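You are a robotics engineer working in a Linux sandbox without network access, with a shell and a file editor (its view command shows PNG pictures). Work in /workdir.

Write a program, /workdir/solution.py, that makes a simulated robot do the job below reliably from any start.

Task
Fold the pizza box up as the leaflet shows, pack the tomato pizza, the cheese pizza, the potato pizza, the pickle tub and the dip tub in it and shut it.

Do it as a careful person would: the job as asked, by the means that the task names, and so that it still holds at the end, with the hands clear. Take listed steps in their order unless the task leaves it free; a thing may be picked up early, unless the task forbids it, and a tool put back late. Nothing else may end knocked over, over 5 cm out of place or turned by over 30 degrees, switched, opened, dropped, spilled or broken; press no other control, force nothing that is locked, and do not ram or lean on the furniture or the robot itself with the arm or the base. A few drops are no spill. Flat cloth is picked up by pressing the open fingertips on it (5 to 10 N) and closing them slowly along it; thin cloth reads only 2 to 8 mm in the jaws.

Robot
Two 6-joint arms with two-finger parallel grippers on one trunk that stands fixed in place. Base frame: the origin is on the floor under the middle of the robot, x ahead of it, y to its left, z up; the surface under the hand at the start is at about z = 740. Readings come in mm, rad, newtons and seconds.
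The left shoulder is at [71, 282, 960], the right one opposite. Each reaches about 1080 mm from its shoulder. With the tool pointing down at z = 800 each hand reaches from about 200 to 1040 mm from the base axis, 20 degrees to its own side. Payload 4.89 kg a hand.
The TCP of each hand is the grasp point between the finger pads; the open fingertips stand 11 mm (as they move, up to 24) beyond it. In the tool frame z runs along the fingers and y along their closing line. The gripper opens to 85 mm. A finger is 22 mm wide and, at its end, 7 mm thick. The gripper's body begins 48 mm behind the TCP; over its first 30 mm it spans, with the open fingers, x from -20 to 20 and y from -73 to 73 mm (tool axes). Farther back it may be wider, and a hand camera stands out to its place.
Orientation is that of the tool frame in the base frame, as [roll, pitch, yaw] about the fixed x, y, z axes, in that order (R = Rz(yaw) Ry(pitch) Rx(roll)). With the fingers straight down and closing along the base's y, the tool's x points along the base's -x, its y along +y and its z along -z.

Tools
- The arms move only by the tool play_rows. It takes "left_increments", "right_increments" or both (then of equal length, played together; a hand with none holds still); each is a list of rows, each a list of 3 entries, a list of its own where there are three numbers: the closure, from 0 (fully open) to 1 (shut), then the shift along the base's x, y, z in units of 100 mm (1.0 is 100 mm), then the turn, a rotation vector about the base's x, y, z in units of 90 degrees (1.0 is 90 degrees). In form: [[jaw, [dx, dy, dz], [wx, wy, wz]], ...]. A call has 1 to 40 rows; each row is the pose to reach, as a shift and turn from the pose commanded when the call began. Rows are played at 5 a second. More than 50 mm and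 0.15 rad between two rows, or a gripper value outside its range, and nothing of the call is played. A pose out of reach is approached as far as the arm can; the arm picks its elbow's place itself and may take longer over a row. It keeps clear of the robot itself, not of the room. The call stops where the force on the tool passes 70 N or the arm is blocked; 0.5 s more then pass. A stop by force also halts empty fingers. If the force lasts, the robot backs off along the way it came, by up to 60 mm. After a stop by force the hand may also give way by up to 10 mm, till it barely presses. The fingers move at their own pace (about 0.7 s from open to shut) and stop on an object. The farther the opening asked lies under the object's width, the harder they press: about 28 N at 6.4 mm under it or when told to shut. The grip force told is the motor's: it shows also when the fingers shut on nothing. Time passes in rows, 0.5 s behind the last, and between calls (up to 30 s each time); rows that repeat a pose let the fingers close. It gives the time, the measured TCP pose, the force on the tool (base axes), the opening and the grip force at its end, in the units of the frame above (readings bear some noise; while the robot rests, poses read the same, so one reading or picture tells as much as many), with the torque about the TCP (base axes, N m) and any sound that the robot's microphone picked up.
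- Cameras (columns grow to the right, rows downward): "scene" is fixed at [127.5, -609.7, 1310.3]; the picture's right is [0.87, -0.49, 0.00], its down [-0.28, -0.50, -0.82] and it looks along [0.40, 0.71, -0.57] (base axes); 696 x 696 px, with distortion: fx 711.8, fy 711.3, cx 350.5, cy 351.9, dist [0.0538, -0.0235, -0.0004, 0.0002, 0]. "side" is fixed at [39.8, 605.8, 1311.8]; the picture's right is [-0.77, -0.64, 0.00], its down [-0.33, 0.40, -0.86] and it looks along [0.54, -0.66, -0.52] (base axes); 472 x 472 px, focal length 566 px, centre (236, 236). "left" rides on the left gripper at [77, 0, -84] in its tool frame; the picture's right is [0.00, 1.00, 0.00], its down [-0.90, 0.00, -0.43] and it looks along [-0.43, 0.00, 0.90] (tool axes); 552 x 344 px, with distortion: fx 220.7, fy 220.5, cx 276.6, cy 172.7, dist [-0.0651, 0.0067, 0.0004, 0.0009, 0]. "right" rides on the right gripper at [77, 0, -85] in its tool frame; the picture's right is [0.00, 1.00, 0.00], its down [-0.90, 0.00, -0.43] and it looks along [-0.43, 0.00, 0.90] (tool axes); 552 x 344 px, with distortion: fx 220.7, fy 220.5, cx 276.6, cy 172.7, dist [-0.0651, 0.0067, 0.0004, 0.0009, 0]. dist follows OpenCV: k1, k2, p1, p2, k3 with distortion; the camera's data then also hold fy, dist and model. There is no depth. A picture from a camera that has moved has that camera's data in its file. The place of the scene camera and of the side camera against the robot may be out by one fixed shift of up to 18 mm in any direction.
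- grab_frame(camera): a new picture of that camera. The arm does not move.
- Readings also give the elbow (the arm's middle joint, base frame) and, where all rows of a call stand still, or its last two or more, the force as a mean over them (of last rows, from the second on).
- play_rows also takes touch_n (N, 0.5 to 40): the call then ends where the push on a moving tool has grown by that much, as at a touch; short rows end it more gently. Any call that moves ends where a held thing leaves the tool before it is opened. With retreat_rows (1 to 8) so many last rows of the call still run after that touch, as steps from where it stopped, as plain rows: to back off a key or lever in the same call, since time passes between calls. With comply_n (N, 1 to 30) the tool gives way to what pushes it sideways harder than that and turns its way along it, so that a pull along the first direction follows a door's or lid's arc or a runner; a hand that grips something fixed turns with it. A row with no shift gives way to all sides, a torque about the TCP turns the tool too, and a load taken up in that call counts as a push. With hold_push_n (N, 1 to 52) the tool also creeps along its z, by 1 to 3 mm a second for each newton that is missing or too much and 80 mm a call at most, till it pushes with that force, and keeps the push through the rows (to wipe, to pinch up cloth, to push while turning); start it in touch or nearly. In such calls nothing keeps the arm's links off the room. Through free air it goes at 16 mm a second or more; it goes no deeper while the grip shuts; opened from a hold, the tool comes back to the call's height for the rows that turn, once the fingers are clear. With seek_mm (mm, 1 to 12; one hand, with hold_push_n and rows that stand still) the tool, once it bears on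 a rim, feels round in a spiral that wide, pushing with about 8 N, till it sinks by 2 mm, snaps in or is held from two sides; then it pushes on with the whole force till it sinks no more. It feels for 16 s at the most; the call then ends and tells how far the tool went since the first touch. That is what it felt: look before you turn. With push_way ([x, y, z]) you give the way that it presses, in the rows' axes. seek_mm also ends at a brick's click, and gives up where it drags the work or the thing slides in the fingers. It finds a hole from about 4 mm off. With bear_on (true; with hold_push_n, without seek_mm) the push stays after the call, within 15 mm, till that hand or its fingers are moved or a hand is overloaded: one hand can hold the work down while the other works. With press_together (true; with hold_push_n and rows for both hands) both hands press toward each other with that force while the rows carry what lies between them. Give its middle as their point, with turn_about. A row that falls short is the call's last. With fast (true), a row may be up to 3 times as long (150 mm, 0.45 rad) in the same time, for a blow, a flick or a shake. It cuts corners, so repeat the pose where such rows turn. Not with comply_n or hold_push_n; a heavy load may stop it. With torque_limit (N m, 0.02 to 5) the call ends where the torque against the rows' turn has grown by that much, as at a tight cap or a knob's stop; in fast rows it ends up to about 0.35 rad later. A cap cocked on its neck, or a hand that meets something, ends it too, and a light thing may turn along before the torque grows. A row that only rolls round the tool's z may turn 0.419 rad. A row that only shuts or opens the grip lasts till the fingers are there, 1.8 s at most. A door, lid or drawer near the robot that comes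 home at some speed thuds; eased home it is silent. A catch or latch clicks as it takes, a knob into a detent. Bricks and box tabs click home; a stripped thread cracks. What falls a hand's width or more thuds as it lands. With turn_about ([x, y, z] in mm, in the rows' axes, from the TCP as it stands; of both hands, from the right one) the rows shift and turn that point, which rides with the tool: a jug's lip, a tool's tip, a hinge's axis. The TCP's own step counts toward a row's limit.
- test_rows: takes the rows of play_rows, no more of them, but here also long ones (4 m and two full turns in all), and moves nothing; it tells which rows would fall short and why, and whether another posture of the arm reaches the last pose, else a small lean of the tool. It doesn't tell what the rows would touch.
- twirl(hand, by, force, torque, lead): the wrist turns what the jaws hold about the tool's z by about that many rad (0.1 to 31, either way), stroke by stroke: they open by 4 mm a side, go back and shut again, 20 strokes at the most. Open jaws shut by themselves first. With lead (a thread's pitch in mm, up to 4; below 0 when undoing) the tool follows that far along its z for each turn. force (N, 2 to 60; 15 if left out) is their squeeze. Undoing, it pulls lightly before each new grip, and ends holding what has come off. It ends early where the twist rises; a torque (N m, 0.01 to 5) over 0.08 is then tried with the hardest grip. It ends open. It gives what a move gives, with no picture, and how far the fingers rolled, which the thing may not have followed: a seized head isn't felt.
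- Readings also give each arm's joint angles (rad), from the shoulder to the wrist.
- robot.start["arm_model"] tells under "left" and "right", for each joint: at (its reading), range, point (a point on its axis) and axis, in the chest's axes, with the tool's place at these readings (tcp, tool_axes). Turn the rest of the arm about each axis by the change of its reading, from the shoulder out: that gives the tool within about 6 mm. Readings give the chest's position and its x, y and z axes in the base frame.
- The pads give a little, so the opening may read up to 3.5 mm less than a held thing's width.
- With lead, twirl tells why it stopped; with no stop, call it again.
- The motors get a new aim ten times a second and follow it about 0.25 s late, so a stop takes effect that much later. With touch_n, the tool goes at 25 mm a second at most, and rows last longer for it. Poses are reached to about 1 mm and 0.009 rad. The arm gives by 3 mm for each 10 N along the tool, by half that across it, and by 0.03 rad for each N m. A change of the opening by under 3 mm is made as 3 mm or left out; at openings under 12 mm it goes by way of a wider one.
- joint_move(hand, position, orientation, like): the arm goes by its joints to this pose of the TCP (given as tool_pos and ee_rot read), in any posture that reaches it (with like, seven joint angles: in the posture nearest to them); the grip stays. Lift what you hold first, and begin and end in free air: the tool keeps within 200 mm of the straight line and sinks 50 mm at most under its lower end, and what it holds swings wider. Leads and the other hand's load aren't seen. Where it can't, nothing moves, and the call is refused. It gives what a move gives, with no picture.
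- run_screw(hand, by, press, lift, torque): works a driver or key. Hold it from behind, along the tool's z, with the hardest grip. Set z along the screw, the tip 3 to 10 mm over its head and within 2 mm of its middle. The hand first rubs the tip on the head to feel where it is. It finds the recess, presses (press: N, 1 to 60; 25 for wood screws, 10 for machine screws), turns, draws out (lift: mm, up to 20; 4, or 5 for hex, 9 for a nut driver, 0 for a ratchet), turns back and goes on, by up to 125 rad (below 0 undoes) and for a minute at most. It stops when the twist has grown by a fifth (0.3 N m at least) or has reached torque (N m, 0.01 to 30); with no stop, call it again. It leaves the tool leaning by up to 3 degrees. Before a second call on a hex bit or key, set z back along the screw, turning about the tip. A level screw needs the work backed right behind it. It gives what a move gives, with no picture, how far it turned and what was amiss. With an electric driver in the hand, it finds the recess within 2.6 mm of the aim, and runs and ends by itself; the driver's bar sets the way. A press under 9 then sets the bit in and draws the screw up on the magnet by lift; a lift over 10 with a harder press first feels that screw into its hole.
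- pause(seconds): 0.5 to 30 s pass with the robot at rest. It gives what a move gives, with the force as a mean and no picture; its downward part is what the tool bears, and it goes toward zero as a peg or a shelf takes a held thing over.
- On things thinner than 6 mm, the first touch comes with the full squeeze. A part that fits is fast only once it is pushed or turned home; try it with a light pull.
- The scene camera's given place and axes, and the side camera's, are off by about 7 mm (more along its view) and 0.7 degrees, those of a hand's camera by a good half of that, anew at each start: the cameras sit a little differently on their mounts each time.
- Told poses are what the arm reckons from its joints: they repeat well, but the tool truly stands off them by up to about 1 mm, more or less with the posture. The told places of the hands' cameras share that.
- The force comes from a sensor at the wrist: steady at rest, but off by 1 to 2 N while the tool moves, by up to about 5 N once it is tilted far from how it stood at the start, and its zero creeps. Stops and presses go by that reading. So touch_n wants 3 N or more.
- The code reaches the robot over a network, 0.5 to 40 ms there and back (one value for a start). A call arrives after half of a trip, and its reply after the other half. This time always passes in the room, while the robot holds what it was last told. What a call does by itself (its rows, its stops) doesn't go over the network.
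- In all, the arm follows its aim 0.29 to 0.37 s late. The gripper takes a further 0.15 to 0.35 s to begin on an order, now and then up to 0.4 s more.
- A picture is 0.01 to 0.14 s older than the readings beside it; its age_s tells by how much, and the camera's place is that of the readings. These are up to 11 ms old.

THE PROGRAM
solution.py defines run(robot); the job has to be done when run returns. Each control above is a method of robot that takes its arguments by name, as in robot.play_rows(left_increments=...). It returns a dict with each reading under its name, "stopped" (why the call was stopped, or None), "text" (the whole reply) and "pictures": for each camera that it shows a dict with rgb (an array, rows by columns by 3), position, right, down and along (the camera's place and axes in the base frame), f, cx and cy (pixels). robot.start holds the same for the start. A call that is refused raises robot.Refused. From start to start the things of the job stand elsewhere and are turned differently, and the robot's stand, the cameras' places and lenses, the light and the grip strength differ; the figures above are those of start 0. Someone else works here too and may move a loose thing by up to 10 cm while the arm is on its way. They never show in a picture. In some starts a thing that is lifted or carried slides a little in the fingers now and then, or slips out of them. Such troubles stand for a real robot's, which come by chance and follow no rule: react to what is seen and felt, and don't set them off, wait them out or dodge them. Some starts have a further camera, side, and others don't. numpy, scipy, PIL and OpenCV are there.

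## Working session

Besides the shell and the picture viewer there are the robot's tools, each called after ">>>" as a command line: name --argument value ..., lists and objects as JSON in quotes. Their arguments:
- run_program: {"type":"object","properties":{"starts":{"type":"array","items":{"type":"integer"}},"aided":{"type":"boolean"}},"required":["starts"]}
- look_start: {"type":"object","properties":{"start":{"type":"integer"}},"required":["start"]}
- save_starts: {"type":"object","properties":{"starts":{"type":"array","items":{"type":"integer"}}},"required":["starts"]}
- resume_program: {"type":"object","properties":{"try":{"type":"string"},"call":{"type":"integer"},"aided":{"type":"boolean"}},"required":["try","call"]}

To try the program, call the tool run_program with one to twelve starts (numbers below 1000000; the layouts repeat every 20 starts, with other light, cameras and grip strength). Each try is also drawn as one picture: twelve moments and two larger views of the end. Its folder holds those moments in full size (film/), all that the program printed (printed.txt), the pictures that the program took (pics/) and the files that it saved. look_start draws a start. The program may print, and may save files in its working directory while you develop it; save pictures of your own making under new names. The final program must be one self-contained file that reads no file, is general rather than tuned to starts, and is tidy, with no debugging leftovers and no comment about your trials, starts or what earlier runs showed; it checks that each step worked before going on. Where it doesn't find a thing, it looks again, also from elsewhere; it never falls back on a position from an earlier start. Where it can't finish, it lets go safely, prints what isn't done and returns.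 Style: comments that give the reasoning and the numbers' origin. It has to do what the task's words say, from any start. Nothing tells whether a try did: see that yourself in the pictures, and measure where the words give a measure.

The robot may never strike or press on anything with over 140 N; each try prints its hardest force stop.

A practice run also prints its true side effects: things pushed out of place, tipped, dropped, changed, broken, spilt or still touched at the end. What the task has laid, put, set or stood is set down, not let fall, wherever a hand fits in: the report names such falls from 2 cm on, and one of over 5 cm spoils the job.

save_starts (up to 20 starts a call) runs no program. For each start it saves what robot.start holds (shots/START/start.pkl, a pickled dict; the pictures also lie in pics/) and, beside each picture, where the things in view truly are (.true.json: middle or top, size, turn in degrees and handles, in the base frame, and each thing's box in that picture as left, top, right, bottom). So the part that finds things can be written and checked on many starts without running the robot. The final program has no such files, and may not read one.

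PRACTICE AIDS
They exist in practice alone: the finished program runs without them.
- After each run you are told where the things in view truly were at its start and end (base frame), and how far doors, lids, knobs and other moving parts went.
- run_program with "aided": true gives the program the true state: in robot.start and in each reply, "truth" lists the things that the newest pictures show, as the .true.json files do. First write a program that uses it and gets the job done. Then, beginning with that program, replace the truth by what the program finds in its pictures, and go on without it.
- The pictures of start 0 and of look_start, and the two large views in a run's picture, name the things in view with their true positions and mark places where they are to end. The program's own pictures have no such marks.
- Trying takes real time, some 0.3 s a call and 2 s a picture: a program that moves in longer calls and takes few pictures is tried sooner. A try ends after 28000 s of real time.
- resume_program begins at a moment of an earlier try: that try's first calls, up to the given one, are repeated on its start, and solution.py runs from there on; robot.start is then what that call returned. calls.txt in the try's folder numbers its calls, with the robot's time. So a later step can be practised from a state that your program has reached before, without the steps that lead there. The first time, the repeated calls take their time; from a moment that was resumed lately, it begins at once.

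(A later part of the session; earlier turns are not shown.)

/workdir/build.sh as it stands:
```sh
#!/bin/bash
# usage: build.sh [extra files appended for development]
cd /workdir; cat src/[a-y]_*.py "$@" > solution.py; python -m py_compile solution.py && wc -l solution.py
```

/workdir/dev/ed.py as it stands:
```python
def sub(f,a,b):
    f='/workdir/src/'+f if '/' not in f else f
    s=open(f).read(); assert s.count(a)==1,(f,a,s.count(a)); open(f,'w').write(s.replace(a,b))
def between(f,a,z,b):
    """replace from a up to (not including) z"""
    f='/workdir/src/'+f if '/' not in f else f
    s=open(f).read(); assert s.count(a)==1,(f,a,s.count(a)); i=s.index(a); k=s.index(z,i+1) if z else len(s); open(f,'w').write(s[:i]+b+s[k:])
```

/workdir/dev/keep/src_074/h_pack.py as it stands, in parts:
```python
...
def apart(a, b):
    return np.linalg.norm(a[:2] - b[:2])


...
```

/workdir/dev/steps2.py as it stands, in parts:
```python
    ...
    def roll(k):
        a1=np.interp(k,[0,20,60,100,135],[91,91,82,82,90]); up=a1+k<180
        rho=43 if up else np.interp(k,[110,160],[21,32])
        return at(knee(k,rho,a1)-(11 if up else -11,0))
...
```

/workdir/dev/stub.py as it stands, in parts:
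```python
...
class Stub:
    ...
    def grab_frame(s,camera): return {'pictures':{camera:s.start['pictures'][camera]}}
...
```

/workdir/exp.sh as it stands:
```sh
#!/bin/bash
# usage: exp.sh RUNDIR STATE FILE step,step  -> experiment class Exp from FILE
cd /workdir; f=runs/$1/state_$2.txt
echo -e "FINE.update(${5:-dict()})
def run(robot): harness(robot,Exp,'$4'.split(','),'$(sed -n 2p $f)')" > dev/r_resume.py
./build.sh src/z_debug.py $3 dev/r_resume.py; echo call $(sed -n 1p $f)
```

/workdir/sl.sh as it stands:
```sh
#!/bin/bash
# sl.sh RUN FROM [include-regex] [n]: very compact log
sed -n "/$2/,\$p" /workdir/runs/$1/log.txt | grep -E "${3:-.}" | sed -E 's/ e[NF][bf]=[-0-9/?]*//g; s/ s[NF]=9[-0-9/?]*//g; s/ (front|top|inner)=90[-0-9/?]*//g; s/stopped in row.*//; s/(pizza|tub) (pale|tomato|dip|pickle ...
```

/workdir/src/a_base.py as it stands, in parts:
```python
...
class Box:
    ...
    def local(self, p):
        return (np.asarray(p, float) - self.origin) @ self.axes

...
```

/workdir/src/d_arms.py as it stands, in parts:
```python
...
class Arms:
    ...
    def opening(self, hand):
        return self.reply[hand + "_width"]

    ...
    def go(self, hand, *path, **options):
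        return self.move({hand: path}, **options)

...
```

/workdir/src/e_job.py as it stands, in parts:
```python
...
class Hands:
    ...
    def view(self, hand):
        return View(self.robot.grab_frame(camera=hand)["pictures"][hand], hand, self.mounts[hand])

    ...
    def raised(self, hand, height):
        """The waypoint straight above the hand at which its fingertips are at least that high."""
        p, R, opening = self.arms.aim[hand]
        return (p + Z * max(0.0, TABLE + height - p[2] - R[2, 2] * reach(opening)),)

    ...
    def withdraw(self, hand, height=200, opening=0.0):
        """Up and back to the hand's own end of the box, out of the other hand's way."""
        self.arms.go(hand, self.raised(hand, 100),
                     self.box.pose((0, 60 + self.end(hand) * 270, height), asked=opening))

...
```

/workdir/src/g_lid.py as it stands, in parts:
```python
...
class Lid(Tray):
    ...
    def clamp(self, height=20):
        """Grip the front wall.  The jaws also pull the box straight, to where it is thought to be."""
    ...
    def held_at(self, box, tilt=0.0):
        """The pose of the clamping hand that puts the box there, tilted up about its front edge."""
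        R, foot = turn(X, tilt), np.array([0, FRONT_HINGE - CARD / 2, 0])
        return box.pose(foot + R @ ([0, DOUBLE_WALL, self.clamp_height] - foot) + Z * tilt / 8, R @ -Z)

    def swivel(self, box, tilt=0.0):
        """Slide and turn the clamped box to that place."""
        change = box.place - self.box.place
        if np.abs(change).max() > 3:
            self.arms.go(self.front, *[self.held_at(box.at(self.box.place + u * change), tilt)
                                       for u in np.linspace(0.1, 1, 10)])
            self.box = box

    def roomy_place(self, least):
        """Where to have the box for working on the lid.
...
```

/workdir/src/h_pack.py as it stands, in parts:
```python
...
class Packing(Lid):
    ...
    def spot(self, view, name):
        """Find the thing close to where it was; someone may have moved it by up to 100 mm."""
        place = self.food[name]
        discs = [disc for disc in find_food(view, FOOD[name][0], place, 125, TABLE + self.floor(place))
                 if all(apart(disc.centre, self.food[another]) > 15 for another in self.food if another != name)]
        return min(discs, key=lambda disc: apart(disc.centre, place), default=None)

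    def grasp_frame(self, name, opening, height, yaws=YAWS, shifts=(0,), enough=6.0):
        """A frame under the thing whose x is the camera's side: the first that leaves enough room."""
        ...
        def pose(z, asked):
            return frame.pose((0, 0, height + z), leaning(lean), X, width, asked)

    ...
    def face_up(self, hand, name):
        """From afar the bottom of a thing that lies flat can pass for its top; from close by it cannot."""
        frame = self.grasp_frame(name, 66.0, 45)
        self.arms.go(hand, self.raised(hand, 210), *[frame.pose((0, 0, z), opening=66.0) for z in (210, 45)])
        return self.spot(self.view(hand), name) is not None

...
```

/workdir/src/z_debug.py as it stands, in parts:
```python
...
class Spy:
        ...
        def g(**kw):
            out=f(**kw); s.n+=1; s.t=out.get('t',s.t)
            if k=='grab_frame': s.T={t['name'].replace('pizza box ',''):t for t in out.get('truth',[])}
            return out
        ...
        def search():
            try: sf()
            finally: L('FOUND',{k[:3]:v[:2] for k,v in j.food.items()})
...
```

```bash
cd /workdir; python - <<'E'
exec(open('dev/ed.py').read())
between('h_pack.py','    def face_up(self','    def tip_onto','''    def face_up(self, hand, name):
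        """From afar, a thing that leans or lies face down can pass for upright; look from just over the walls."""
        frame = self.grasp_frame(name, 66.0, 65)
        self.arms.go(hand, self.raised(hand, 210), *[frame.pose((0, 0, z), opening=66.0) for z in (210, 65)])
        disc = self.spot(self.view(hand), name)
        return disc is not None and apart(disc.centre, self.food[name]) < 7

''')
E
./build.sh src/z_debug.py dev/x_drop2.py
```

```text
1938 solution.py
```

>>> run_program --starts '[27,31,57,18,42]' --aided true

```text
start 27: the program ran to its end; ended at 386 s after 227 calls; force stops 0; side effects: none; picture: runs/079_start27/film.png
truly, at the start (base frame, mm): pizza box middle [486.0, 135.0, 741.0], turned -156.0 degrees; tomato pizza middle [719.0, 156.0, 750.0], turned 158.0 degrees; pizza box inside top [487.0, 133.0, 743.0], turned -156.0 degrees; cheese pizza middle [759.0, 45.0, 750.0], turned 160.0 degrees; potato pizza middle [760.0, -153.0, 750.0], turned 118.0 degrees; pickle tub middle [747.0, 258.0, 750.0], turned -144.0 degrees; dip tub middle [684.0, -278.0, 750.0], turned 135.0 degrees; pizza box left side middle [588.0, 180.0, 741.0], turned to 0.0 degrees (shut 90.0, open 0.0); pizza box left front ear middle [540.0, 287.0, 741.0], turned to -0.0 degrees (shut 90.0, open 0.0); pizza box front wall middle [439.0, 241.0, 741.0], turned to -0.0 degrees (shut 90.0, open 0.0); pizza box wall top middle [428.0, 267.0, 741.0], turned to -0.0 degrees (shut 90.0, open 0.0); pizza box left back ear middle [634.0, 74.0, 741.0], turned to 0.0 degrees (shut 90.0, open 0.0); pizza box inner wall middle [417.0, 292.0, 741.0], turned to 0.0 degrees (shut 90.0, open 0.0); pizza box back wall middle [533.0, 28.0, 741.0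], turned to -0.0 degrees (shut 90.0, open 0.0); pizza box lid flap middle [620.0, -171.0, 741.0], turned to 0.0 degrees (shut 90.0, open 0.0); pizza box right side middle [384.0, 90.0, 741.0], turned to 0.0 degrees (shut 90.0, open 0.0)
truly, at the end (base frame, mm): pizza box middle [486.0, 120.0, 741.0], turned -156.0 degrees; tomato pizza middle [719.0, 156.0, 750.0], turned 158.0 degrees; pizza box inside top [487.0, 118.0, 743.0], turned -156.0 degrees; cheese pizza middle [759.0, 45.0, 750.0], turned 160.0 degrees; potato pizza middle [760.0, -153.0, 750.0], turned 118.0 degrees; pickle tub middle [747.0, 258.0, 750.0], turned -144.0 degrees; dip tub middle [684.0, -278.0, 750.0], turned 135.0 degrees; pizza box lid flap middle [623.0, -184.0, 742.0], turned to 0.1 degrees (shut 90.0, open 0.0); pizza box inner wall middle [416.0, 277.0, 742.0], turned to -0.0 degrees (shut 90.0, open 0.0); pizza box left front ear middle [503.0, 226.0, 768.0], turned to 86.6 degrees (shut 90.0, open 0.0); pizza box right front ear middle [396.0, 179.0, 767.0], turned to 85.2 degrees (shut 90.0, open 0.0); pizza box wall top middle [427.0, 252.0, 742.0], turned to 0.2 degrees (shut 90.0, open 0.0); pizza box lid middle [579.0, -87.0, 742.0], turned to -0.1 degrees (shut 90.0, open 0.0); pizza box front wall middle [438.0, 226.0, 742.0], turned to 0.1 degrees (shut 90.0, open 0.0); pizza box left lid wing middle [673.0, -49.0, 742.0], turned to -0.0 degrees (shut 90.0, open 0.0); pizza box right lid wing middle [488.0, -132.0, 742.0], turned to -0.0 degrees (shut 90.0, open 0.0)
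truly, parts that move: pizza box left side turns from 90 (shut) to 0 (open) degrees: 0 at the start, 0 to 157.7 on the way, 87 at the end; pizza box left front ear turns from 90 (shut) to 0 (open) degrees: -0 at the start, -68.4 to 87 on the way, 86.6 at the end; pizza box front wall turns from 90 (shut) to 0 (open) degrees: -0 at the start, -0 to 0.1 on the way, 0.1 at the end; pizza box wall top turns from 90 (shut) to 0 (open) degrees: -0 at the start, -0 to 0.4 on the way, 0.2 at the end; pizza box left back ear turns from 90 (shut) to 0 (open) degrees: 0 at the start, -68.4 to 86.7 on the way, 86.4 at the end; pizza box inner wall turns from 90 (shut) to 0 (open) degrees: 0 at the start, 0 to 0 on the way, -0 at the end; pizza box back wall turns from 90 (shut) to 0 (open) degrees: -0 at the start, -0 to 0.4 on the way, 0 at the end; pizza box lid flap turns from 90 (shut) to 0 (open) degrees: 0 at the start, 0 to 0.1 on the way, 0.1 at the end
FAILED in fold_front could not lock the front wall

start 31: the program ran to its end; ended at 337 s after 174 calls; force stops 0; side effects: none; picture: runs/079_start31/film.png
truly, at the start (base frame, mm): pizza box middle [424.0, 160.0, 741.0], turned 7.0 degrees; tomato pizza middle [699.0, 132.0, 750.0], turned 115.0 degrees; pizza box inside top [423.0, 161.0, 743.0], turned 7.0 degrees; cheese pizza middle [646.0, 26.0, 750.0], turned -10.0 degrees; potato pizza middle [597.0, -68.0, 750.0], turned -82.0 degrees; pickle tub middle [720.0, 227.0, 750.0], turned 50.0 degrees; dip tub middle [650.0, -208.0, 750.0], turned -101.0 degrees; pizza box right back ear middle [520.0, 288.0, 741.0], turned to 0.0 degrees (shut 90.0, open 0.0); small croquette middle [470.0, -365.0, 759.0], turned -90.0 degrees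; pizza box right lid wing middle [496.0, 401.0, 741.0], turned to 0.0 degrees (shut 90.0, open 0.0); pizza box right side middle [534.0, 173.0, 741.0], turned to -0.0 degrees (shut 90.0, open 0.0); chicken bite middle [392.0, -360.0, 758.0], turned -90.0 degrees; cheese potato price card middle [782.0, 518.0, 781.0], turned -90.0 degrees; pizza box inner wall middle [445.0, -11.0, 741.0], turned to 0.0 degrees (shut 90.0, open 0.0); pizza box back wall middle [409.0, 275.0, 741.0], turned to -0.0 degrees (shut 90.0, open 0.0); pizza box wall top middle [441.0, 17.0, 741.0], turned to 0.0 degrees (shut 90.0, open 0.0)
truly, at the end (base frame, mm): pizza box middle [423.0, 158.0, 742.0], turned -5.0 degrees; tomato pizza middle [699.0, 132.0, 750.0], turned 115.0 degrees; pizza box inside top [423.0, 160.0, 744.0], turned -5.0 degrees; cheese pizza middle [646.0, 26.0, 750.0], turned -10.0 degrees; potato pizza middle [597.0, -68.0, 750.0], turned -82.0 degrees; pickle tub middle [720.0, 227.0, 750.0], turned 50.0 degrees; dip tub middle [650.0, -208.0, 750.0], turned -101.0 degrees; pizza box wall top middle [415.0, 69.0, 791.0], turned to 87.7 degrees (shut 90.0, open 0.0); pizza box front wall middle [415.0, 66.0, 766.0], turned to 89.4 degrees (shut 90.0, open 0.0); pizza box lid flap middle [453.0, 490.0, 742.0], turned to 0.1 degrees (shut 90.0, open 0.0); pizza box inner wall middle [415.0, 73.0, 767.0], turned to 91.5 degrees (shut 90.0, open 0.0); pizza box left front ear middle [358.0, 75.0, 766.0], turned to 89.6 degrees (shut 90.0, open 0.0); pizza box right front ear middle [472.0, 64.0, 766.0], turned to 89.6 degrees (shut 90.0, open 0.0); pizza box lid middle [444.0, 384.0, 742.0], turned to 2.1 degrees (shut 90.0, open 0.0); pizza box right lid wing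 middle [545.0, 378.0, 742.0], turned to 0.2 degrees (shut 90.0, open 0.0); pizza box left lid wing middle [343.0, 396.0, 742.0], turned to 0.0 degrees (shut 90.0, open 0.0)
truly, parts that move: pizza box right back ear turns from 90 (shut) to 0 (open) degrees: 0 at the start, -71 to 86.6 on the way, 86.3 at the end; pizza box right lid wing turns from 90 (shut) to 0 (open) degrees: 0 at the start, 0 to 0.2 on the way, 0.2 at the end; pizza box right side turns from 90 (shut) to 0 (open) degrees: -0 at the start, -0 to 158.5 on the way, 90 at the end; pizza box inner wall turns from 90 (shut) to 0 (open) degrees: 0 at the start, 0 to 109 on the way, 91.5 at the end; pizza box back wall turns from 90 (shut) to 0 (open) degrees: -0 at the start, -0 to 0.5 on the way, 0 at the end; pizza box wall top turns from 90 (shut) to 0 (open) degrees: 0 at the start, 0 to 97.4 on the way, 87.7 at the end; pizza box left side turns from 90 (shut) to 0 (open) degrees: -0 at the start, -0 to 158 on the way, 89.9 at the end; pizza box front wall turns from 90 (shut) to 0 (open) degrees: -0 at the start, -0.1 to 90.6 on the way, 89.4 at the end
FAILED in raise_lid could not raise the lid

start 57: the program ran to its end; ended at 739 s after 420 calls; force stops 0; side effects: none; picture: runs/079_start57/film.png
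truly, at the start (base frame, mm): pizza box middle [539.0, -31.0, 741.0], turned 151.0 degrees; tomato pizza middle [762.0, 76.0, 750.0], turned -131.0 degrees; pizza box inside top [538.0, -33.0, 743.0], turned 151.0 degrees; cheese pizza middle [772.0, -31.0, 750.0], turned -175.0 degrees; potato pizza middle [756.0, -135.0, 750.0], turned 139.0 degrees; pickle tub middle [700.0, 183.0, 750.0], turned 69.0 degrees; dip tub middle [662.0, -303.0, 750.0], turned -118.0 degrees; pizza box right front ear middle [498.0, 125.0, 741.0], turned to -0.0 degrees (shut 90.0, open 0.0); pizza box wall top middle [608.0, 95.0, 741.0], turned to -0.0 degrees (shut 90.0, open 0.0); pizza box inner wall middle [622.0, 119.0, 741.0], turned to 0.0 degrees (shut 90.0, open 0.0); pizza box front wall middle [595.0, 71.0, 741.0], turned to -0.0 degrees (shut 90.0, open 0.0); pizza box right side middle [441.0, 23.0, 741.0], turned to 0.0 degrees (shut 90.0, open 0.0); pizza box left lid wing middle [515.0, -282.0, 741.0], turned to 0.0 degrees (shut 90.0, open 0.0); pizza box left back ear middle [579.0, -186.0, 741.0], turned to 0.0 degrees (shut 90.0, open 0.0); pizza box left front ear middle [693.0, 18.0, 741.0], turned to -0.0 degrees (shut 90.0, open 0.0); small croquette middle [520.0, -465.0, 759.0], turned -90.0 degrees
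truly, at the end (base frame, mm): pizza box middle [538.0, -31.0, 741.0], turned 151.0 degrees; tomato pizza middle [499.0, -13.0, 753.0], turned -159.0 degrees; pizza box inside top [537.0, -32.0, 743.0], turned 151.0 degrees; cheese pizza middle [512.0, -75.0, 753.0], turned 74.0 degrees; potato pizza middle [611.0, 103.0, 750.0], turned -170.0 degrees; pickle tub middle [700.0, 183.0, 750.0], turned 69.0 degrees; dip tub middle [662.0, -303.0, 750.0], turned -118.0 degrees; pizza box wall top middle [580.0, 47.0, 791.0], turned to 88.1 degrees (shut 90.0, open 0.0); pizza box left front ear middle [630.0, 19.0, 766.0], turned to 89.6 degrees (shut 90.0, open 0.0); pizza box lid flap middle [403.0, -278.0, 878.0], turned to 56.5 degrees (shut 90.0, open 0.0); pizza box front wall middle [582.0, 50.0, 766.0], turned to 89.4 degrees (shut 90.0, open 0.0); pizza box inner wall middle [578.0, 43.0, 767.0], turned to 91.1 degrees (shut 90.0, open 0.0); pizza box right front ear middle [530.0, 74.0, 766.0], turned to 89.6 degrees (shut 90.0, open 0.0); pizza box left side middle [614.0, -72.0, 766.0], turned to 89.9 degrees (shut 90.0, open 0.0); pizza box lid middle [439.0, -213.0, 812.0], turned to 0.4 degrees (shut 90.0, open 0.0); pizza box left lid wing middle [513.0, -245.0, 830.0], turned to 95.0 degrees (shut 90.0, open 0.0)
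truly, parts that move: pizza box right front ear turns from 90 (shut) to 0 (open) degrees: -0 at the start, -70.8 to 90.5 on the way, 89.6 at the end; pizza box wall top turns from 90 (shut) to 0 (open) degrees: -0 at the start, -0 to 97.9 on the way, 88.1 at the end; pizza box inner wall turns from 90 (shut) to 0 (open) degrees: 0 at the start, 0 to 107.7 on the way, 91.1 at the end; pizza box front wall turns from 90 (shut) to 0 (open) degrees: -0 at the start, -0.1 to 90.5 on the way, 89.4 at the end; pizza box right side turns from 90 (shut) to 0 (open) degrees: 0 at the start, 0 to 158.4 on the way, 89.9 at the end; pizza box left lid wing turns from 90 (shut) to 0 (open) degrees: 0 at the start, 0 to 172 on the way, 95 at the end; pizza box left back ear turns from 90 (shut) to 0 (open) degrees: 0 at the start, -70.1 to 87.4 on the way, 85.7 at the end; pizza box left front ear turns from 90 (shut) to 0 (open) degrees: -0 at the start, -70.1 to 90.5 on the way, 89.6 at the end
While trying to pack the cheese pizza: the cheese pizza slipped out.
While trying to pack the potato pizza: dropped on purpose.
While trying to pack the potato pizza: the potato pizza could not be gripped.
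The left hand did not get clear: a move stopped: out of reach.
While trying to pack the potato pizza: a move stopped: out of reach.
The left hand did not get clear: a move stopped: out of reach.
While trying to pack the potato pizza: a move stopped: out of reach.
The left hand did not get clear: a move stopped: out of reach.
While trying to pack the potato pizza: a move stopped: out of reach.
The left hand did not get clear: a move stopped: out of reach.
While trying to pack the potato pizza: a move stopped: out of reach.
The left hand did not get clear: a move stopped: out of reach.
FAILED in pack could not pack the potato pizza
The left hand did not get clear: a move stopped: out of reach.

start 18: the program ran to its end; ended at 807 s after 449 calls; force stops 0; side effects: pz cheese was dropped, not set down; cheese pizza was let fall 5 cm into its place; picture: runs/079_start18/film.png
truly, at the start (base frame, mm): pizza box middle [425.0, 13.0, 741.0], turned -172.0 degrees; tomato pizza middle [654.0, 37.0, 750.0], turned 163.0 degrees; pizza box inside top [425.0, 11.0, 743.0], turned -172.0 degrees; cheese pizza middle [772.0, 215.0, 750.0], turned -157.0 degrees; potato pizza middle [660.0, -104.0, 750.0], turned 22.0 degrees; pickle tub middle [670.0, 165.0, 750.0], turned -70.0 degrees; dip tub middle [665.0, -192.0, 750.0], turned -120.0 degrees; leaflet middle [834.0, -78.0, 873.0], turned -90.0 degrees; pizza box left lid wing middle [557.0, -201.0, 741.0], turned to 0.0 degrees (shut 90.0, open 0.0); pizza box left front ear middle [518.0, 145.0, 741.0], turned to -0.0 degrees (shut 90.0, open 0.0); pizza box left back ear middle [551.0, -86.0, 741.0], turned to 0.0 degrees (shut 90.0, open 0.0); pizza box inner wall middle [401.0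, 183.0, 741.0], turned to 0.0 degrees (shut 90.0, open 0.0); pizza box lid middle [456.0, -212.0, 741.0], turned to 0.0 degrees (shut 90.0, open 0.0); pizza box wall top middle [405.0, 156.0, 741.0], turned to -0.0 degrees (shut 90.0, open 0.0); pizza box left side middle [535.0, 28.0, 741.0], turned to 0.0 degrees (shut 90.0, open 0.0); pizza box front wall middle [409.0, 128.0, 741.0], turned to -0.0 degrees (shut 90.0, open 0.0)
truly, at the end (base frame, mm): pizza box middle [422.0, 8.0, 741.0], turned -173.0 degrees; tomato pizza middle [379.0, -1.0, 753.0], turned 173.0 degrees; pizza box inside top [422.0, 7.0, 743.0], turned -173.0 degrees; cheese pizza middle [567.0, -23.0, 750.0], turned -16.0 degrees; potato pizza middle [428.0, -40.0, 753.0], turned -61.0 degrees; pickle tub middle [670.0, 165.0, 750.0], turned -70.0 degrees; dip tub middle [665.0, -192.0, 750.0], turned -120.0 degrees; pizza box lid flap middle [454.0, -266.0, 885.0], turned to 57.1 degrees (shut 90.0, open 0.0); pizza box lid middle [446.0, -195.0, 817.0], turned to 1.3 degrees (shut 90.0, open 0.0); pizza box left lid wing middle [524.0, -178.0, 834.0], turned to 95.3 degrees (shut 90.0, open 0.0); pizza box right lid wing middle [365.0, -196.0, 834.0], turned to 95.3 degrees (shut 90.0, open 0.0); pizza box wall top middle [412.0, 96.0, 791.0], turned to 87.3 degrees (shut 90.0, open 0.0); pizza box front wall middle [411.0, 100.0, 766.0], turned to 89.4 degrees (shut 90.0, open 0.0); small croquette middle [470.0, -415.0, 759.0], turned -90.0 degrees; pizza box inner wall middle [412.0, 92.0, 767.0], turned to 91.9 degrees (shut 90.0, open 0.0); pizza box right front ear middle [355.0, 89.0, 766.0], turned to 89.6 degrees (shut 90.0, open 0.0)
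truly, parts that move: pizza box left lid wing turns from 90 (shut) to 0 (open) degrees: 0 at the start, 0 to 172 on the way, 95.3 at the end; pizza box left front ear turns from 90 (shut) to 0 (open) degrees: -0 at the start, -69.6 to 90.4 on the way, 89.6 at the end; pizza box left back ear turns from 90 (shut) to 0 (open) degrees: 0 at the start, -69.5 to 87.3 on the way, 86 at the end; pizza box inner wall turns from 90 (shut) to 0 (open) degrees: 0 at the start, 0 to 108.8 on the way, 91.9 at the end; pizza box lid turns from 90 (shut) to 0 (open) degrees: 0 at the start, -0.3 to 12.5 on the way, 1.3 at the end; pizza box wall top turns from 90 (shut) to 0 (open) degrees: -0 at the start, -0 to 97.6 on the way, 87.3 at the end; pizza box left side turns from 90 (shut) to 0 (open) degrees: 0 at the start, 0 to 158.1 on the way, 89.9 at the end; pizza box front wall turns from 90 (shut) to 0 (open) degrees: -0 at the start, -0.1 to 90.5 on the way, 89.4 at the end
While trying to pack the tomato pizza: the tomato pizza slipped out.
While trying to pack the cheese pizza: dropped on purpose.
While trying to pack the potato pizza: the potato pizza is no longer there.
While trying to pack the potato pizza: the potato pizza was not found.
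While trying to pack the potato pizza: the potato pizza was not found.
While trying to pack the potato pizza: the potato pizza was not found.
While trying to pack the potato pizza: the potato pizza was not found.
While trying to pack the potato pizza: the potato pizza was not found.
FAILED in pack could not pack the potato pizza

start 42: the program ran to its end; ended at 776 s after 431 calls; force stops 0; side effects: cheese pizza was let fall 3 cm into its place; picture: runs/079_start42/film.png
truly, at the start (base frame, mm): pizza box middle [527.0, 181.0, 741.0], turned -173.0 degrees; tomato pizza middle [766.0, 62.0, 750.0], turned 146.0 degrees; pizza box inside top [527.0, 179.0, 743.0], turned -173.0 degrees; cheese pizza middle [736.0, 246.0, 750.0], turned -105.0 degrees; potato pizza middle [774.0, -49.0, 750.0], turned -147.0 degrees; pickle tub middle [722.0, 147.0, 750.0], turned 159.0 degrees; dip tub middle [645.0, -249.0, 750.0], turned -90.0 degrees; pizza box lid flap middle [569.0, -150.0, 741.0], turned to 0.0 degrees (shut 90.0, open 0.0); pizza box left front ear middle [623.0, 311.0, 741.0], turned to -0.0 degrees (shut 90.0, open 0.0); small croquette middle [520.0, -365.0, 759.0], turned -90.0 degrees; pizza box lid middle [556.0, -45.0, 741.0], turned to 0.0 degrees (shut 90.0, open 0.0); cheese potato price card middle [832.0, 518.0, 781.0], turned -90.0 degrees; pizza box left side middle [638.0, 195.0, 741.0], turned to 0.0 degrees (shut 90.0, open 0.0); pizza box wall top middle [509.0, 324.0, 741.0], turned to -0.0 degrees (shut 90.0, open 0.0); pizza box inner wall middle [506.0, 351.0, 741.0], turned to 0.0 degrees (shut 90.0, open 0.0); pizza box left lid wing middle [656.0, -35.0, 741.0], turned to 0.0 degrees (shut 90.0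, open 0.0)
truly, at the end (base frame, mm): pizza box middle [527.0, 180.0, 741.0], turned -173.0 degrees; tomato pizza middle [483.0, 174.0, 753.0], turned 153.0 degrees; pizza box inside top [527.0, 179.0, 743.0], turned -173.0 degrees; cheese pizza middle [594.0, 136.0, 769.0], turned -91.0 degrees; potato pizza middle [774.0, -49.0, 750.0], turned -147.0 degrees; pickle tub middle [722.0, 147.0, 750.0], turned 159.0 degrees; dip tub middle [645.0, -249.0, 750.0], turned -90.0 degrees; pizza box lid flap middle [559.0, -95.0, 884.0], turned to 56.7 degrees (shut 90.0, open 0.0); pizza box lid middle [551.0, -23.0, 816.0], turned to 1.5 degrees (shut 90.0, open 0.0); pizza box left lid wing middle [630.0, -6.0, 833.0], turned to 94.4 degrees (shut 90.0, open 0.0); pizza box right lid wing middle [470.0, -25.0, 833.0], turned to 94.2 degrees (shut 90.0, open 0.0); pizza box wall top middle [516.0, 268.0, 791.0], turned to 87.7 degrees (shut 90.0, open 0.0); pizza box front wall middle [516.0, 272.0, 766.0], turned to 89.4 degrees (shut 90.0, open 0.0); pizza box inner wall middle [517.0, 265.0, 767.0], turned to 91.4 degrees (shut 90.0, open 0.0); pizza box left front ear middle [573.0, 275.0, 766.0], turned to 89.6 degrees (shut 90.0, open 0.0); pizza box right front ear middle [459.0, 262.0, 766.0], turned to 89.6 degrees (shut 90.0, open 0.0)
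truly, parts that move: pizza box lid flap turns from 90 (shut) to 0 (open) degrees: 0 at the start, -2.3 to 57 on the way, 56.7 at the end; pizza box left front ear turns from 90 (shut) to 0 (open) degrees: -0 at the start, -69.3 to 92.9 on the way, 89.6 at the end; pizza box lid turns from 90 (shut) to 0 (open) degrees: 0 at the start, -1.5 to 12.7 on the way, 1.5 at the end; pizza box left side turns from 90 (shut) to 0 (open) degrees: 0 at the start, 0 to 158 on the way, 90 at the end; pizza box wall top turns from 90 (shut) to 0 (open) degrees: -0 at the start, -0 to 97.6 on the way, 87.7 at the end; pizza box inner wall turns from 90 (shut) to 0 (open) degrees: 0 at the start, 0 to 108.8 on the way, 91.4 at the end; pizza box left lid wing turns from 90 (shut) to 0 (open) degrees: 0 at the start, 0 to 172 on the way, 94.4 at the end; pizza box right side turns from 90 (shut) to 0 (open) degrees: 0 at the start, 0 to 159.1 on the way, 89.9 at the end
While trying to pack the cheese pizza: dropped on purpose.
While trying to pack the cheese pizza: there is no room for the fingers round the cheese pizza.
While trying to pack the cheese pizza: there is no room for the fingers round the cheese pizza.
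While trying to pack the cheese pizza: there is no room for the fingers round the cheese pizza.
While trying to pack the cheese pizza: there is no room for the fingers round the cheese pizza.
While trying to pack the cheese pizza: there is no room for the fingers round the cheese pizza.
FAILED in pack could not pack the cheese pizza
```

```bash
cd /workdir
./sl.sh 079_start27 "STEP fold_front" "." 48; echo ...; echo "== same start in 078"; ./sl.sh 078_start27 "STEP fold_front" "." 22
```

```text
81 166 STEP fold_front
82 168 release l [-1 -16 25] F[-0 -0 -0] w0.0/17 
83 170 withdraw l [-0 -210 200] F[0 1 -0] w0.0/18 
84 174 hold r [0 29 8] F[1 -2 0] w0.0/17 
85 176 hold r [-0 29 3] F[14 -1 48] w0.0/17 
86 179 look l [-11 -149 230] F[-0 -0 -0] w85.1/0 hold [11 1 50] 
87 179 SEE [484 135 203] err [0 1 -0] n=159 0.92 front=-2/0 top=5/? inner=16/? sN=87/87 sF=87/87
87 179 HOLDOFF 1.8
88 182 fold_front l [-0 -175 160] F[0 0 0] w0.0/18 hold [10 1 50] 
89 187 rise l [0 -118 91] F[-0 -0 -0] w0.0/18 hold [10 0 50] 
90 189 roll_front l [0 -193 59] F[-0 -0 -0] w0.0/18 hold [9 1 50] 
91 192 rise l [0 -95 73] F[0 0 -0] w0.0/18 hold [9 1 50] 
92 196 roll_front l [0 -79 55] F[-0 -0 -0] w0.0/18 hold [8 1 49] 
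93 198 roll_front l [0 -53 36] F[-0 0 -0] w0.0/19 hold [8 1 49] 
94 200 brace r [-0 31 2] F[0 -15 47] w0.0/18 
95 202 tuck_front l [-0 -55 10] F[-0 0 -0] w0.0/18 hold [0 -12 48] 
96 203 tuck_front l [0 -59 10] F[-0 0 -1] w0.0/19 hold [1 -11 49] 
97 204 tuck_front l [0 -63 10] F[-0 0 -0] w0.0/18 hold [0 -11 49] 
98 205 tuck_front l [-0 -67 10] F[-0 1 -0] w0.0/18 hold [0 -11 49] 
99 206 tuck_front l [0 -71 10] F[-0 0 -1] w0.0/18 hold [1 -11 49] 
100 206 tuck_front l [0 -75 10] F[-0 0 -1] w0.0/18 hold [1 -11 49] 
101 207 tuck_front l [-0 -79 10] F[0 0 -1] w0.0/18 hold [1 -11 49] 
102 208 tuck_front l [0 -83 10] F[-0 0 -0] w0.0/18 hold [1 -11 49] 
103 209 tuck_front l [0 -87 10] F[-0 0 -1] w0.0/18 hold [1 -10 49] 
104 210 tuck_front l [0 -91 10] F[-0 -0 -0] w0.0/18 hold [1 -10 49] 
105 212 tuck_front l [0 -91 4] F[-1 0 -0] w0.0/18 hold [1 -10 49] 
106 214 tuck_front l [0 -62 75] F[0 0 -1] w0.0/18 hold [1 -9 49] 
107 215 brace r [-0 32 2] F[1 -4 50] w0.0/18 
108 216 seat_tabs l [-0 -80 58] F[0 0 -0] w0.0/18 hold [-0 -1 49] 
109 218 seat_tabs l [-0 -80 10] F[-0 -0 0] w0.0/19 hold [0 -1 50] 
110 219 seat_tabs l [-0 -80 44] F[-0 0 -0] w0.0/17 hold [0 -1 50] 
111 223 look l [-10 -150 230] F[0 0 -0] w85.1/0 hold [0 -2 49] 
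112 223 SEE [486 133 204] err [1 -0 0] n=124 0.78 front=94/0 sN=88/87 sF=87/87
112 223 HOLDOFF 0.5
113 226 fold_front l [-0 -174 160] F[-0 0 -0] w0.0/18 hold [0 -1 50] 
114 228 tuck_front l [0 -48 29] F[0 0 -0] w0.0/18 hold [0 -2 49] 
115 230 brace r [0 30 3] F[0 -15 49] w0.0/18 
116 231 tuck_front l [0 -55 10] F[0 0 -0] w0.0/18 hold [-0 -13 49] 
117 232 tuck_front l [-0 -58 11] F[-0 0 -0] w0.0/18 hold [-0 -12 49] 
118 233 tuck_front l [0 -63 10] F[0 0 -0] w0.0/19 hold [-0 -12 48] 
119 234 tuck_front l [0 -67 10] F[-0 0 -0] w0.0/18 hold [-0 -12 49] 
120 235 tuck_front l [0 -71 10] F[-0 0 0] w0.0/18 hold [-0 -12 49] 
121 236 tuck_front l [-0 -75 10] F[-0 0 -0] w0.0/19 hold [-0 -12 49] 
122 237 tuck_front l [-0 -79 10] F[0 0 -0] w0.0/18 hold [-0 -10 49] 
123 238 tuck_front l [-0 -83 10] F[-0 0 -0] w0.0/17 hold [-1 -10 48] 
124 239 tuck_front l [-0 -87 10] F[-0 0 -0] w0.0/18 hold [-1 -10 49] 
125 240 tuck_front l [-0 -91 10] F[0 -0 -0] w0.0/18 hold [-0 -10 49] 
126 241 tuck_front l [-0 -91 4] F[0 0 -0] w0.0/12 hold [-1 -10 48] 
...
== same start in 078
79 172 STEP fold_front
80 174 brace l [-1 -16 3] F[0 -0 44] w0.0/18 
81 174 release l [1 -17 26] F[0 -0 -1] w0.0/18 
82 176 withdraw l [-0 -209 200] F[0 0 -0] w0.0/18 
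83 180 hold r [-0 29 7] F[1 -2 0] w0.0/17 
84 182 hold r [-0 29 3] F[13 -1 48] w0.0/18 
85 185 look l [-10 -150 230] F[-0 0 -0] w85.1/0 hold [10 1 49] 
86 185 SEE [485 133 203] err [1 -0 -0] n=152 0.91 sN=87/87 sF=88/87
86 185 HOLDOFF 0.6
87 189 fold_front l [-0 -175 159] F[-0 -0 -0] w0.0/18 hold [10 0 49] 
88 190 brace r [-0 30 3] F[3 4 48] w0.0/19 
89 192 brace r [-0 30 3] F[-1 6 49] w0.0/18 
90 193 start_fold l [-0 -191 30] F[-0 0 -0] w0.0/18 hold [-1 8 48] 
91 195 start_fold l [-1 -211 3] F[-0 0 0] w0.0/18 hold [-1 8 48] 
92 196 start_fold l [0 -211 0] F[-0 0 -0] w0.0/18 hold [-2 8 48] touch
93 198 start_fold l [-0 -209 0] F[-0 0 -1] w0.0/18 hold [-1 8 49] 
94 200 start_fold l [-0 -206 0] F[-0 -0 -0] w0.0/18 hold [-1 8 48] touch
95 201 start_fold l [-0 -206 0] F[-2 -18 -0] w0.0/12 hold [-1 9 48] 
96 202 start_fold l [-0 -206 0] F[-1 -12 -0] w0.0/12 hold [-1 9 48] 
97 204 start_fold l [-0 -182 41] F[0 -5 2] w0.0/12 hold [-1 8 48] 
98 205 start_fold l [0 -211 42] F[-0 0 -0] w0.0/18 hold [-1 8 48] 
99 206 brace r [-0 30 3] F[2 2 50] w0.0/18 
```

```bash
cd /workdir; ./sl.sh 079_start31 "STEP raise_lid" "." 36; echo "== same start in 078"; ./sl.sh 078_start31 "STEP raise_lid" "." 18
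```

```text
126 227 STEP raise_lid
127 229 clamp r [0 -88 64] F[0 0 -0] w45.2/0 hold [0 -0 48] 
128 232 clamp r [0 -88 22] F[0 0 0] w45.2/0 hold [0 0 49] 
129 234 clamp r [0 -89 19] F[-0 -3 0] w9.6/23 hold [0 0 48] 
130 235 release l [1 29 26] F[-1 0 0] w0.0/18 
131 238 withdraw l [0 329 240] F[-0 -1 0] w0.0/18 
132 239 raise_lid r [-0 -94 21] F[0 0 -1] w9.6/22 
133 242 swivel r [19 -91 22] F[0 0 -1] w9.6/22 
134 245 raise_lid l [-0 378 53] F[-1 1 1] w0.0/18 
135 247 raise_lid l [0 337 44] F[-0 0 0] w0.0/18 
136 249 raise_lid r [-0 -88 20] F[0 0 0] w9.6/22 l [0 333 57] F[-0 1 0] w0.0/18 
137 253 raise_lid l [0 65 227] F[-0 1 1] w0.0/18 
138 256 raise_lid l [0 348 113] F[-1 0 0] w0.0/18 
139 259 look l [0 204 270] F[0 0 -0] w85.3/0 
140 259 SEE [423 159 -5] err [-0 -1 -0] n=241 1.00
141 263 withdraw l [0 330 239] F[0 -0 0] w0.0/18 
142 264 raise_lid r [0 -93 22] F[0 0 -1] w9.6/22 
143 267 raise_lid l [0 379 52] F[-1 0 1] w0.0/18 
144 268 raise_lid l [0 337 44] F[-1 1 1] w0.0/18 
145 270 raise_lid r [0 -88 20] F[1 0 1] w9.6/22 l [-0 333 56] F[-1 0 1] w0.0/18 
146 274 raise_lid l [0 46 222] F[0 1 0] w0.0/18 
147 277 raise_lid l [0 349 114] F[-1 0 1] w0.0/19 
148 281 look l [0 205 270] F[-0 0 0] w85.3/0 
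149 281 SEE [422 158 -5] err [-0 -1 -0] n=239 1.00
150 284 withdraw l [0 329 239] F[-0 -1 0] w0.0/18 
151 286 raise_lid r [0 -94 22] F[0 0 -0] w9.6/22 
152 288 raise_lid l [0 379 52] F[-1 0 1] w0.0/19 
153 289 raise_lid l [-0 336 44] F[-1 1 1] w0.0/18 
154 291 raise_lid r [0 -87 20] F[0 0 -0] w9.6/22 l [0 333 57] F[-1 1 1] w0.0/18 
155 296 raise_lid l [-0 26 216] F[-0 0 1] w0.0/18 
156 299 raise_lid l [-0 348 114] F[-1 0 1] w0.0/19 
157 302 look l [0 205 270] F[0 0 0] w85.3/0 
158 302 SEE [422 157 -5] err [-0 -1 -0] n=239 1.00
159 306 withdraw l [0 329 239] F[-0 -0 0] w0.0/17 
160 308 raise_lid r [-0 -94 22] F[1 -0 -1] w9.6/22 
161 310 raise_lid l [0 379 53] F[-1 0 1] w0.0/17 
== same start in 078
124 231 STEP raise_lid
125 233 clamp r [0 -88 64] F[0 0 0] w45.2/0 hold [2 -0 49] 
126 236 clamp r [-0 -88 22] F[0 1 -0] w45.2/0 hold [0 1 49] 
127 237 clamp r [-0 -89 20] F[0 -2 0] w9.6/22 hold [1 0 48] 
128 239 release l [0 30 26] F[-0 0 0] w0.0/18 
129 242 withdraw l [0 328 240] F[0 -0 0] w0.0/18 
130 244 raise_lid r [-0 -94 22] F[-0 1 -1] w9.6/22 
131 247 swivel r [20 -92 21] F[0 0 -0] w9.6/23 
132 249 raise_lid l [-0 379 53] F[-1 -0 1] w0.0/18 
133 250 raise_lid l [-0 338 45] F[-0 6 1] w0.0/17 
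134 252 raise_lid r [0 -88 20] F[0 -0 0] w9.6/22 l [-0 332 57] F[-1 1 0] w0.0/19 
135 257 raise_lid l [-0 66 226] F[-0 1 0] w0.0/18 
136 259 raise_lid l [0 348 114] F[-1 0 1] w0.0/18 
137 263 look l [-0 204 270] F[0 -0 0] w85.3/0 
138 263 SEE [422 158 -5] err [0 -1 -0] n=235 0.98 back=32/? lid=3/? flap=0/1
138 263 STEP fold_wings
139 264 look l [0 204 270] F[-0 0 0] w85.3/0 
140 264 SEE [422 158 -5] err [0 -1 -0] n=235 1.00 back=32/? lid=4/? flap=0/1
```

```bash
cd /workdir; python - <<'E'
import glob,re
num=lambda s:[float(x) for x in re.findall(r'-?\d+\.?\d*',s)]
row=[];roll=[]
for R in sorted(glob.glob('runs/07[12489]_start*')):
    L=open(R+'/log.txt').read().split('\n'); tag=R[6:8]+'_'+R.split('start')[1]
    rl=[l for l in L if ' raise_lid ' in l and 'STEP' not in l and 'FAILED' not in l]
    if len(rl)>2:
        F=num(re.search(r'F\[(.*?)\]',rl[2])[1]); g=num(re.search(r' w(\S+)',rl[0])[1]); row.append('%s:%.0f/%.0f/g%.0f/n%d'%(tag,F[1],F[2],g[1],len(rl)//6))
    k=[l for l in L if re.search(r' (rise|roll_front) ',l)][:5]
    roll.append([round(sum(x*x for x in num(re.search(r'F\[(.*?)\]',l)[1]))**.5,1) for l in k])
print(' '.join(row))
import numpy as np
a=np.array([r for r in roll if len(r)==5]); print(len(a)); print(np.sort(a,0)[:3]); print(np.median(a,0),a.max(0))
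E
ls runs/079_start31/film runs/078_start31/film | tr '\n' ' '
```

```text
71_18:3/2/g41/n1 71_20:6/1/g26/n1 71_31:4/2/g22/n1 71_33:2/-1/g26/n1 71_35:4/1/g22/n1 71_42:7/2/g26/n1 71_57:3/1/g37/n1 71_64:2/1/g39/n1 72_80:6/2/g36/n1 72_81:6/1/g25/n1 72_82:5/-1/g21/n1 72_83:2/-1/g29/n1 72_84:2/-1/g23/n1 72_85:4/0/g31/n1 72_86:2/0/g30/n1 72_87:3/0/g37/n1 72_88:4/-0/g36/n1 72_89:2/-1/g20/n1 72_90:2/1/g27/n1 72_91:4/1/g28/n1 74_100:4/-0/g36/n1 74_101:-0/2/g35/n1 74_102:4/-0/g20/n1 74_103:4/1/g29/n1 74_92:3/2/g24/n1 74_93:2/0/g22/n1 74_94:3/2/g32/n1 74_95:4/2/g37/n1 74_96:6/2/g33/n1 74_97:0/1/g28/n1 74_98:4/0/g42/n1 74_99:5/0/g44/n1 78_18:3/1/g41/n1 78_27:-0/1/g22/n1 78_31:6/2/g22/n1 78_42:7/2/g27/n1 78_57:1/1/g37/n1 78_65:4/1/g22/n1 79_18:4/1/g41/n1 79_31:1/1/g22/n4 79_42:7/2/g27/n1 79_57:3/2/g37/n1
43
[[0.9 0.3 0.7 0.7 0.9]
 [1.1 0.3 0.9 3.6 3.7]
 [1.2 0.4 1.3 3.9 3.7]]
[2.  0.7 2.  4.7 4.5] [3.2 2.  3.2 5.6 5.3]
runs/078_start31/film: 00_0s.png 01_45s.png 02_75s.png 03_118s.png 04_153s.png 05_219s.png 06_279s.png 07_384s.png 08_478s.png 09_665s.png 10_782s.png 11_874s.png  runs/079_start31/film: 00_0s.png 01_23s.png 02_41s.png 03_72s.png 04_90s.png 05_114s.png 06_134s.png 07_169s.png 08_199s.png 09_249s.png 10_296s.png 11_337s.png 
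```

View /workdir/runs/079_start31/film.png

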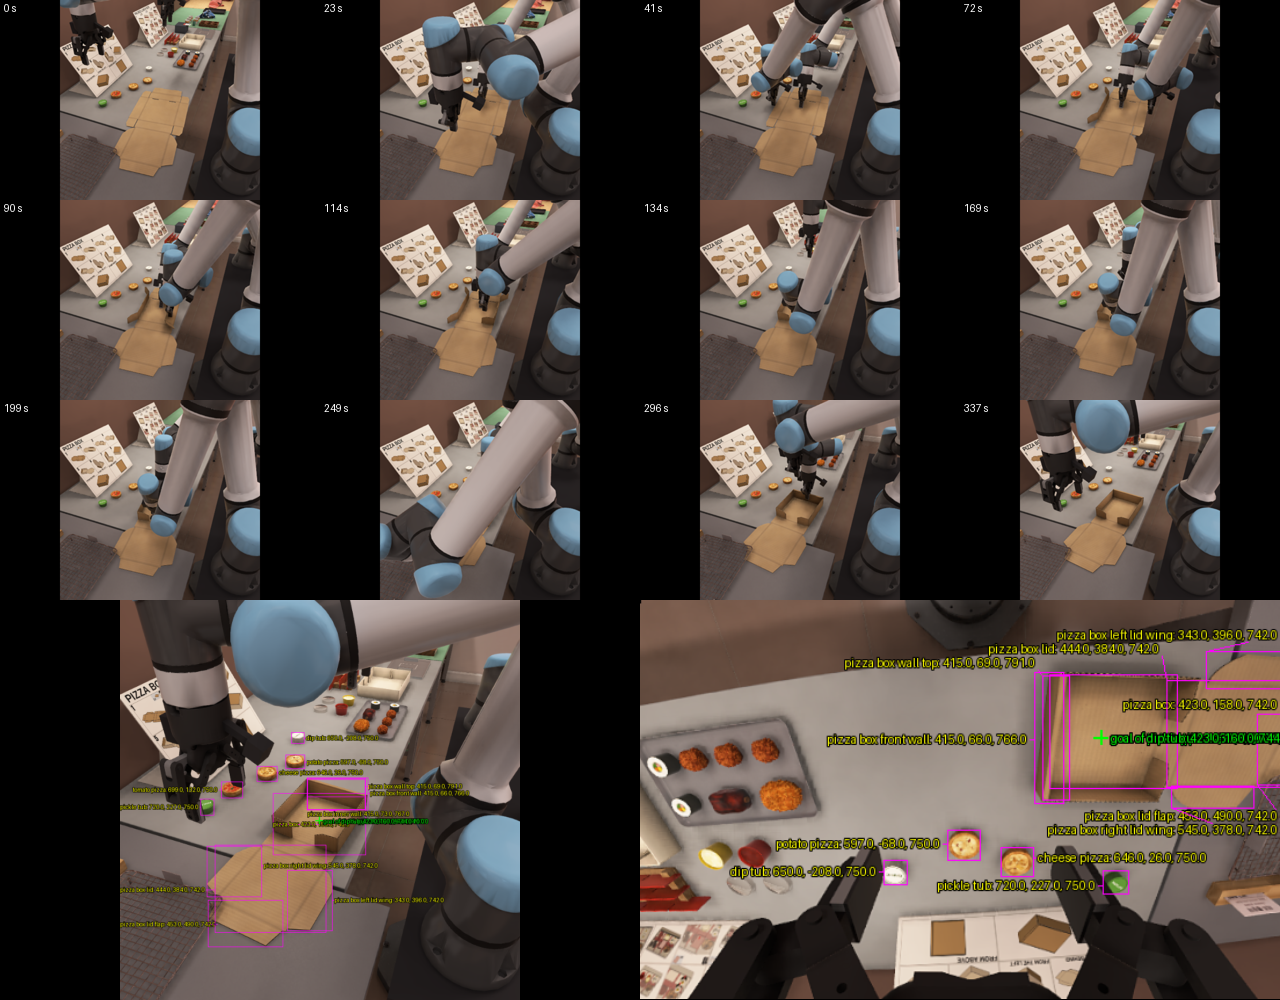

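```bash
cd /workdir; cat > dev/x_tilt.py <<'E'
class Exp(Closing):
    def rep(s,tag):
        T={}
        for c in ('left','right','scene','side'):
            try: s.spy.grab_frame(camera=c); T.update(s.spy.T)
            except Exception: pass
        print(tag,'w%.1f'%s.arms.opening(s.front),' '.join('%s%s%s'%(k[:9],np.round(s.box.local(T[k]['centre'])).astype(int),T[k].get('now',T[k].get('tilt',''))) for k in ('pizza box','front wall','back wall','lid','lid flap') if k in T))
    def t(s):
        s.home=s.box; s.clamp(); s.withdraw(s.lid,240)
        s.arms.go(s.lid,s.box.pose((-40,380,260),camera=Y,opening=85.0)); s.rep('flat')
        s.arms.go(s.front,*[s.held_at(s.box,17*u) for u in (.25,.5,.75,1)]); s.rep('17')
        s.swivel(s.roomy_place(410),17); s.rep('17 swivelled')
        for a in (21,25,29):
            s.arms.go(s.front,s.held_at(s.box,a)); s.rep(str(a))
        s.arms.go(s.front,s.held_at(s.box,0)); s.rep('0')
E
./exp.sh 079_start31 raise_lid dev/x_tilt.py t
```

```text
1933 solution.py
call 126
```

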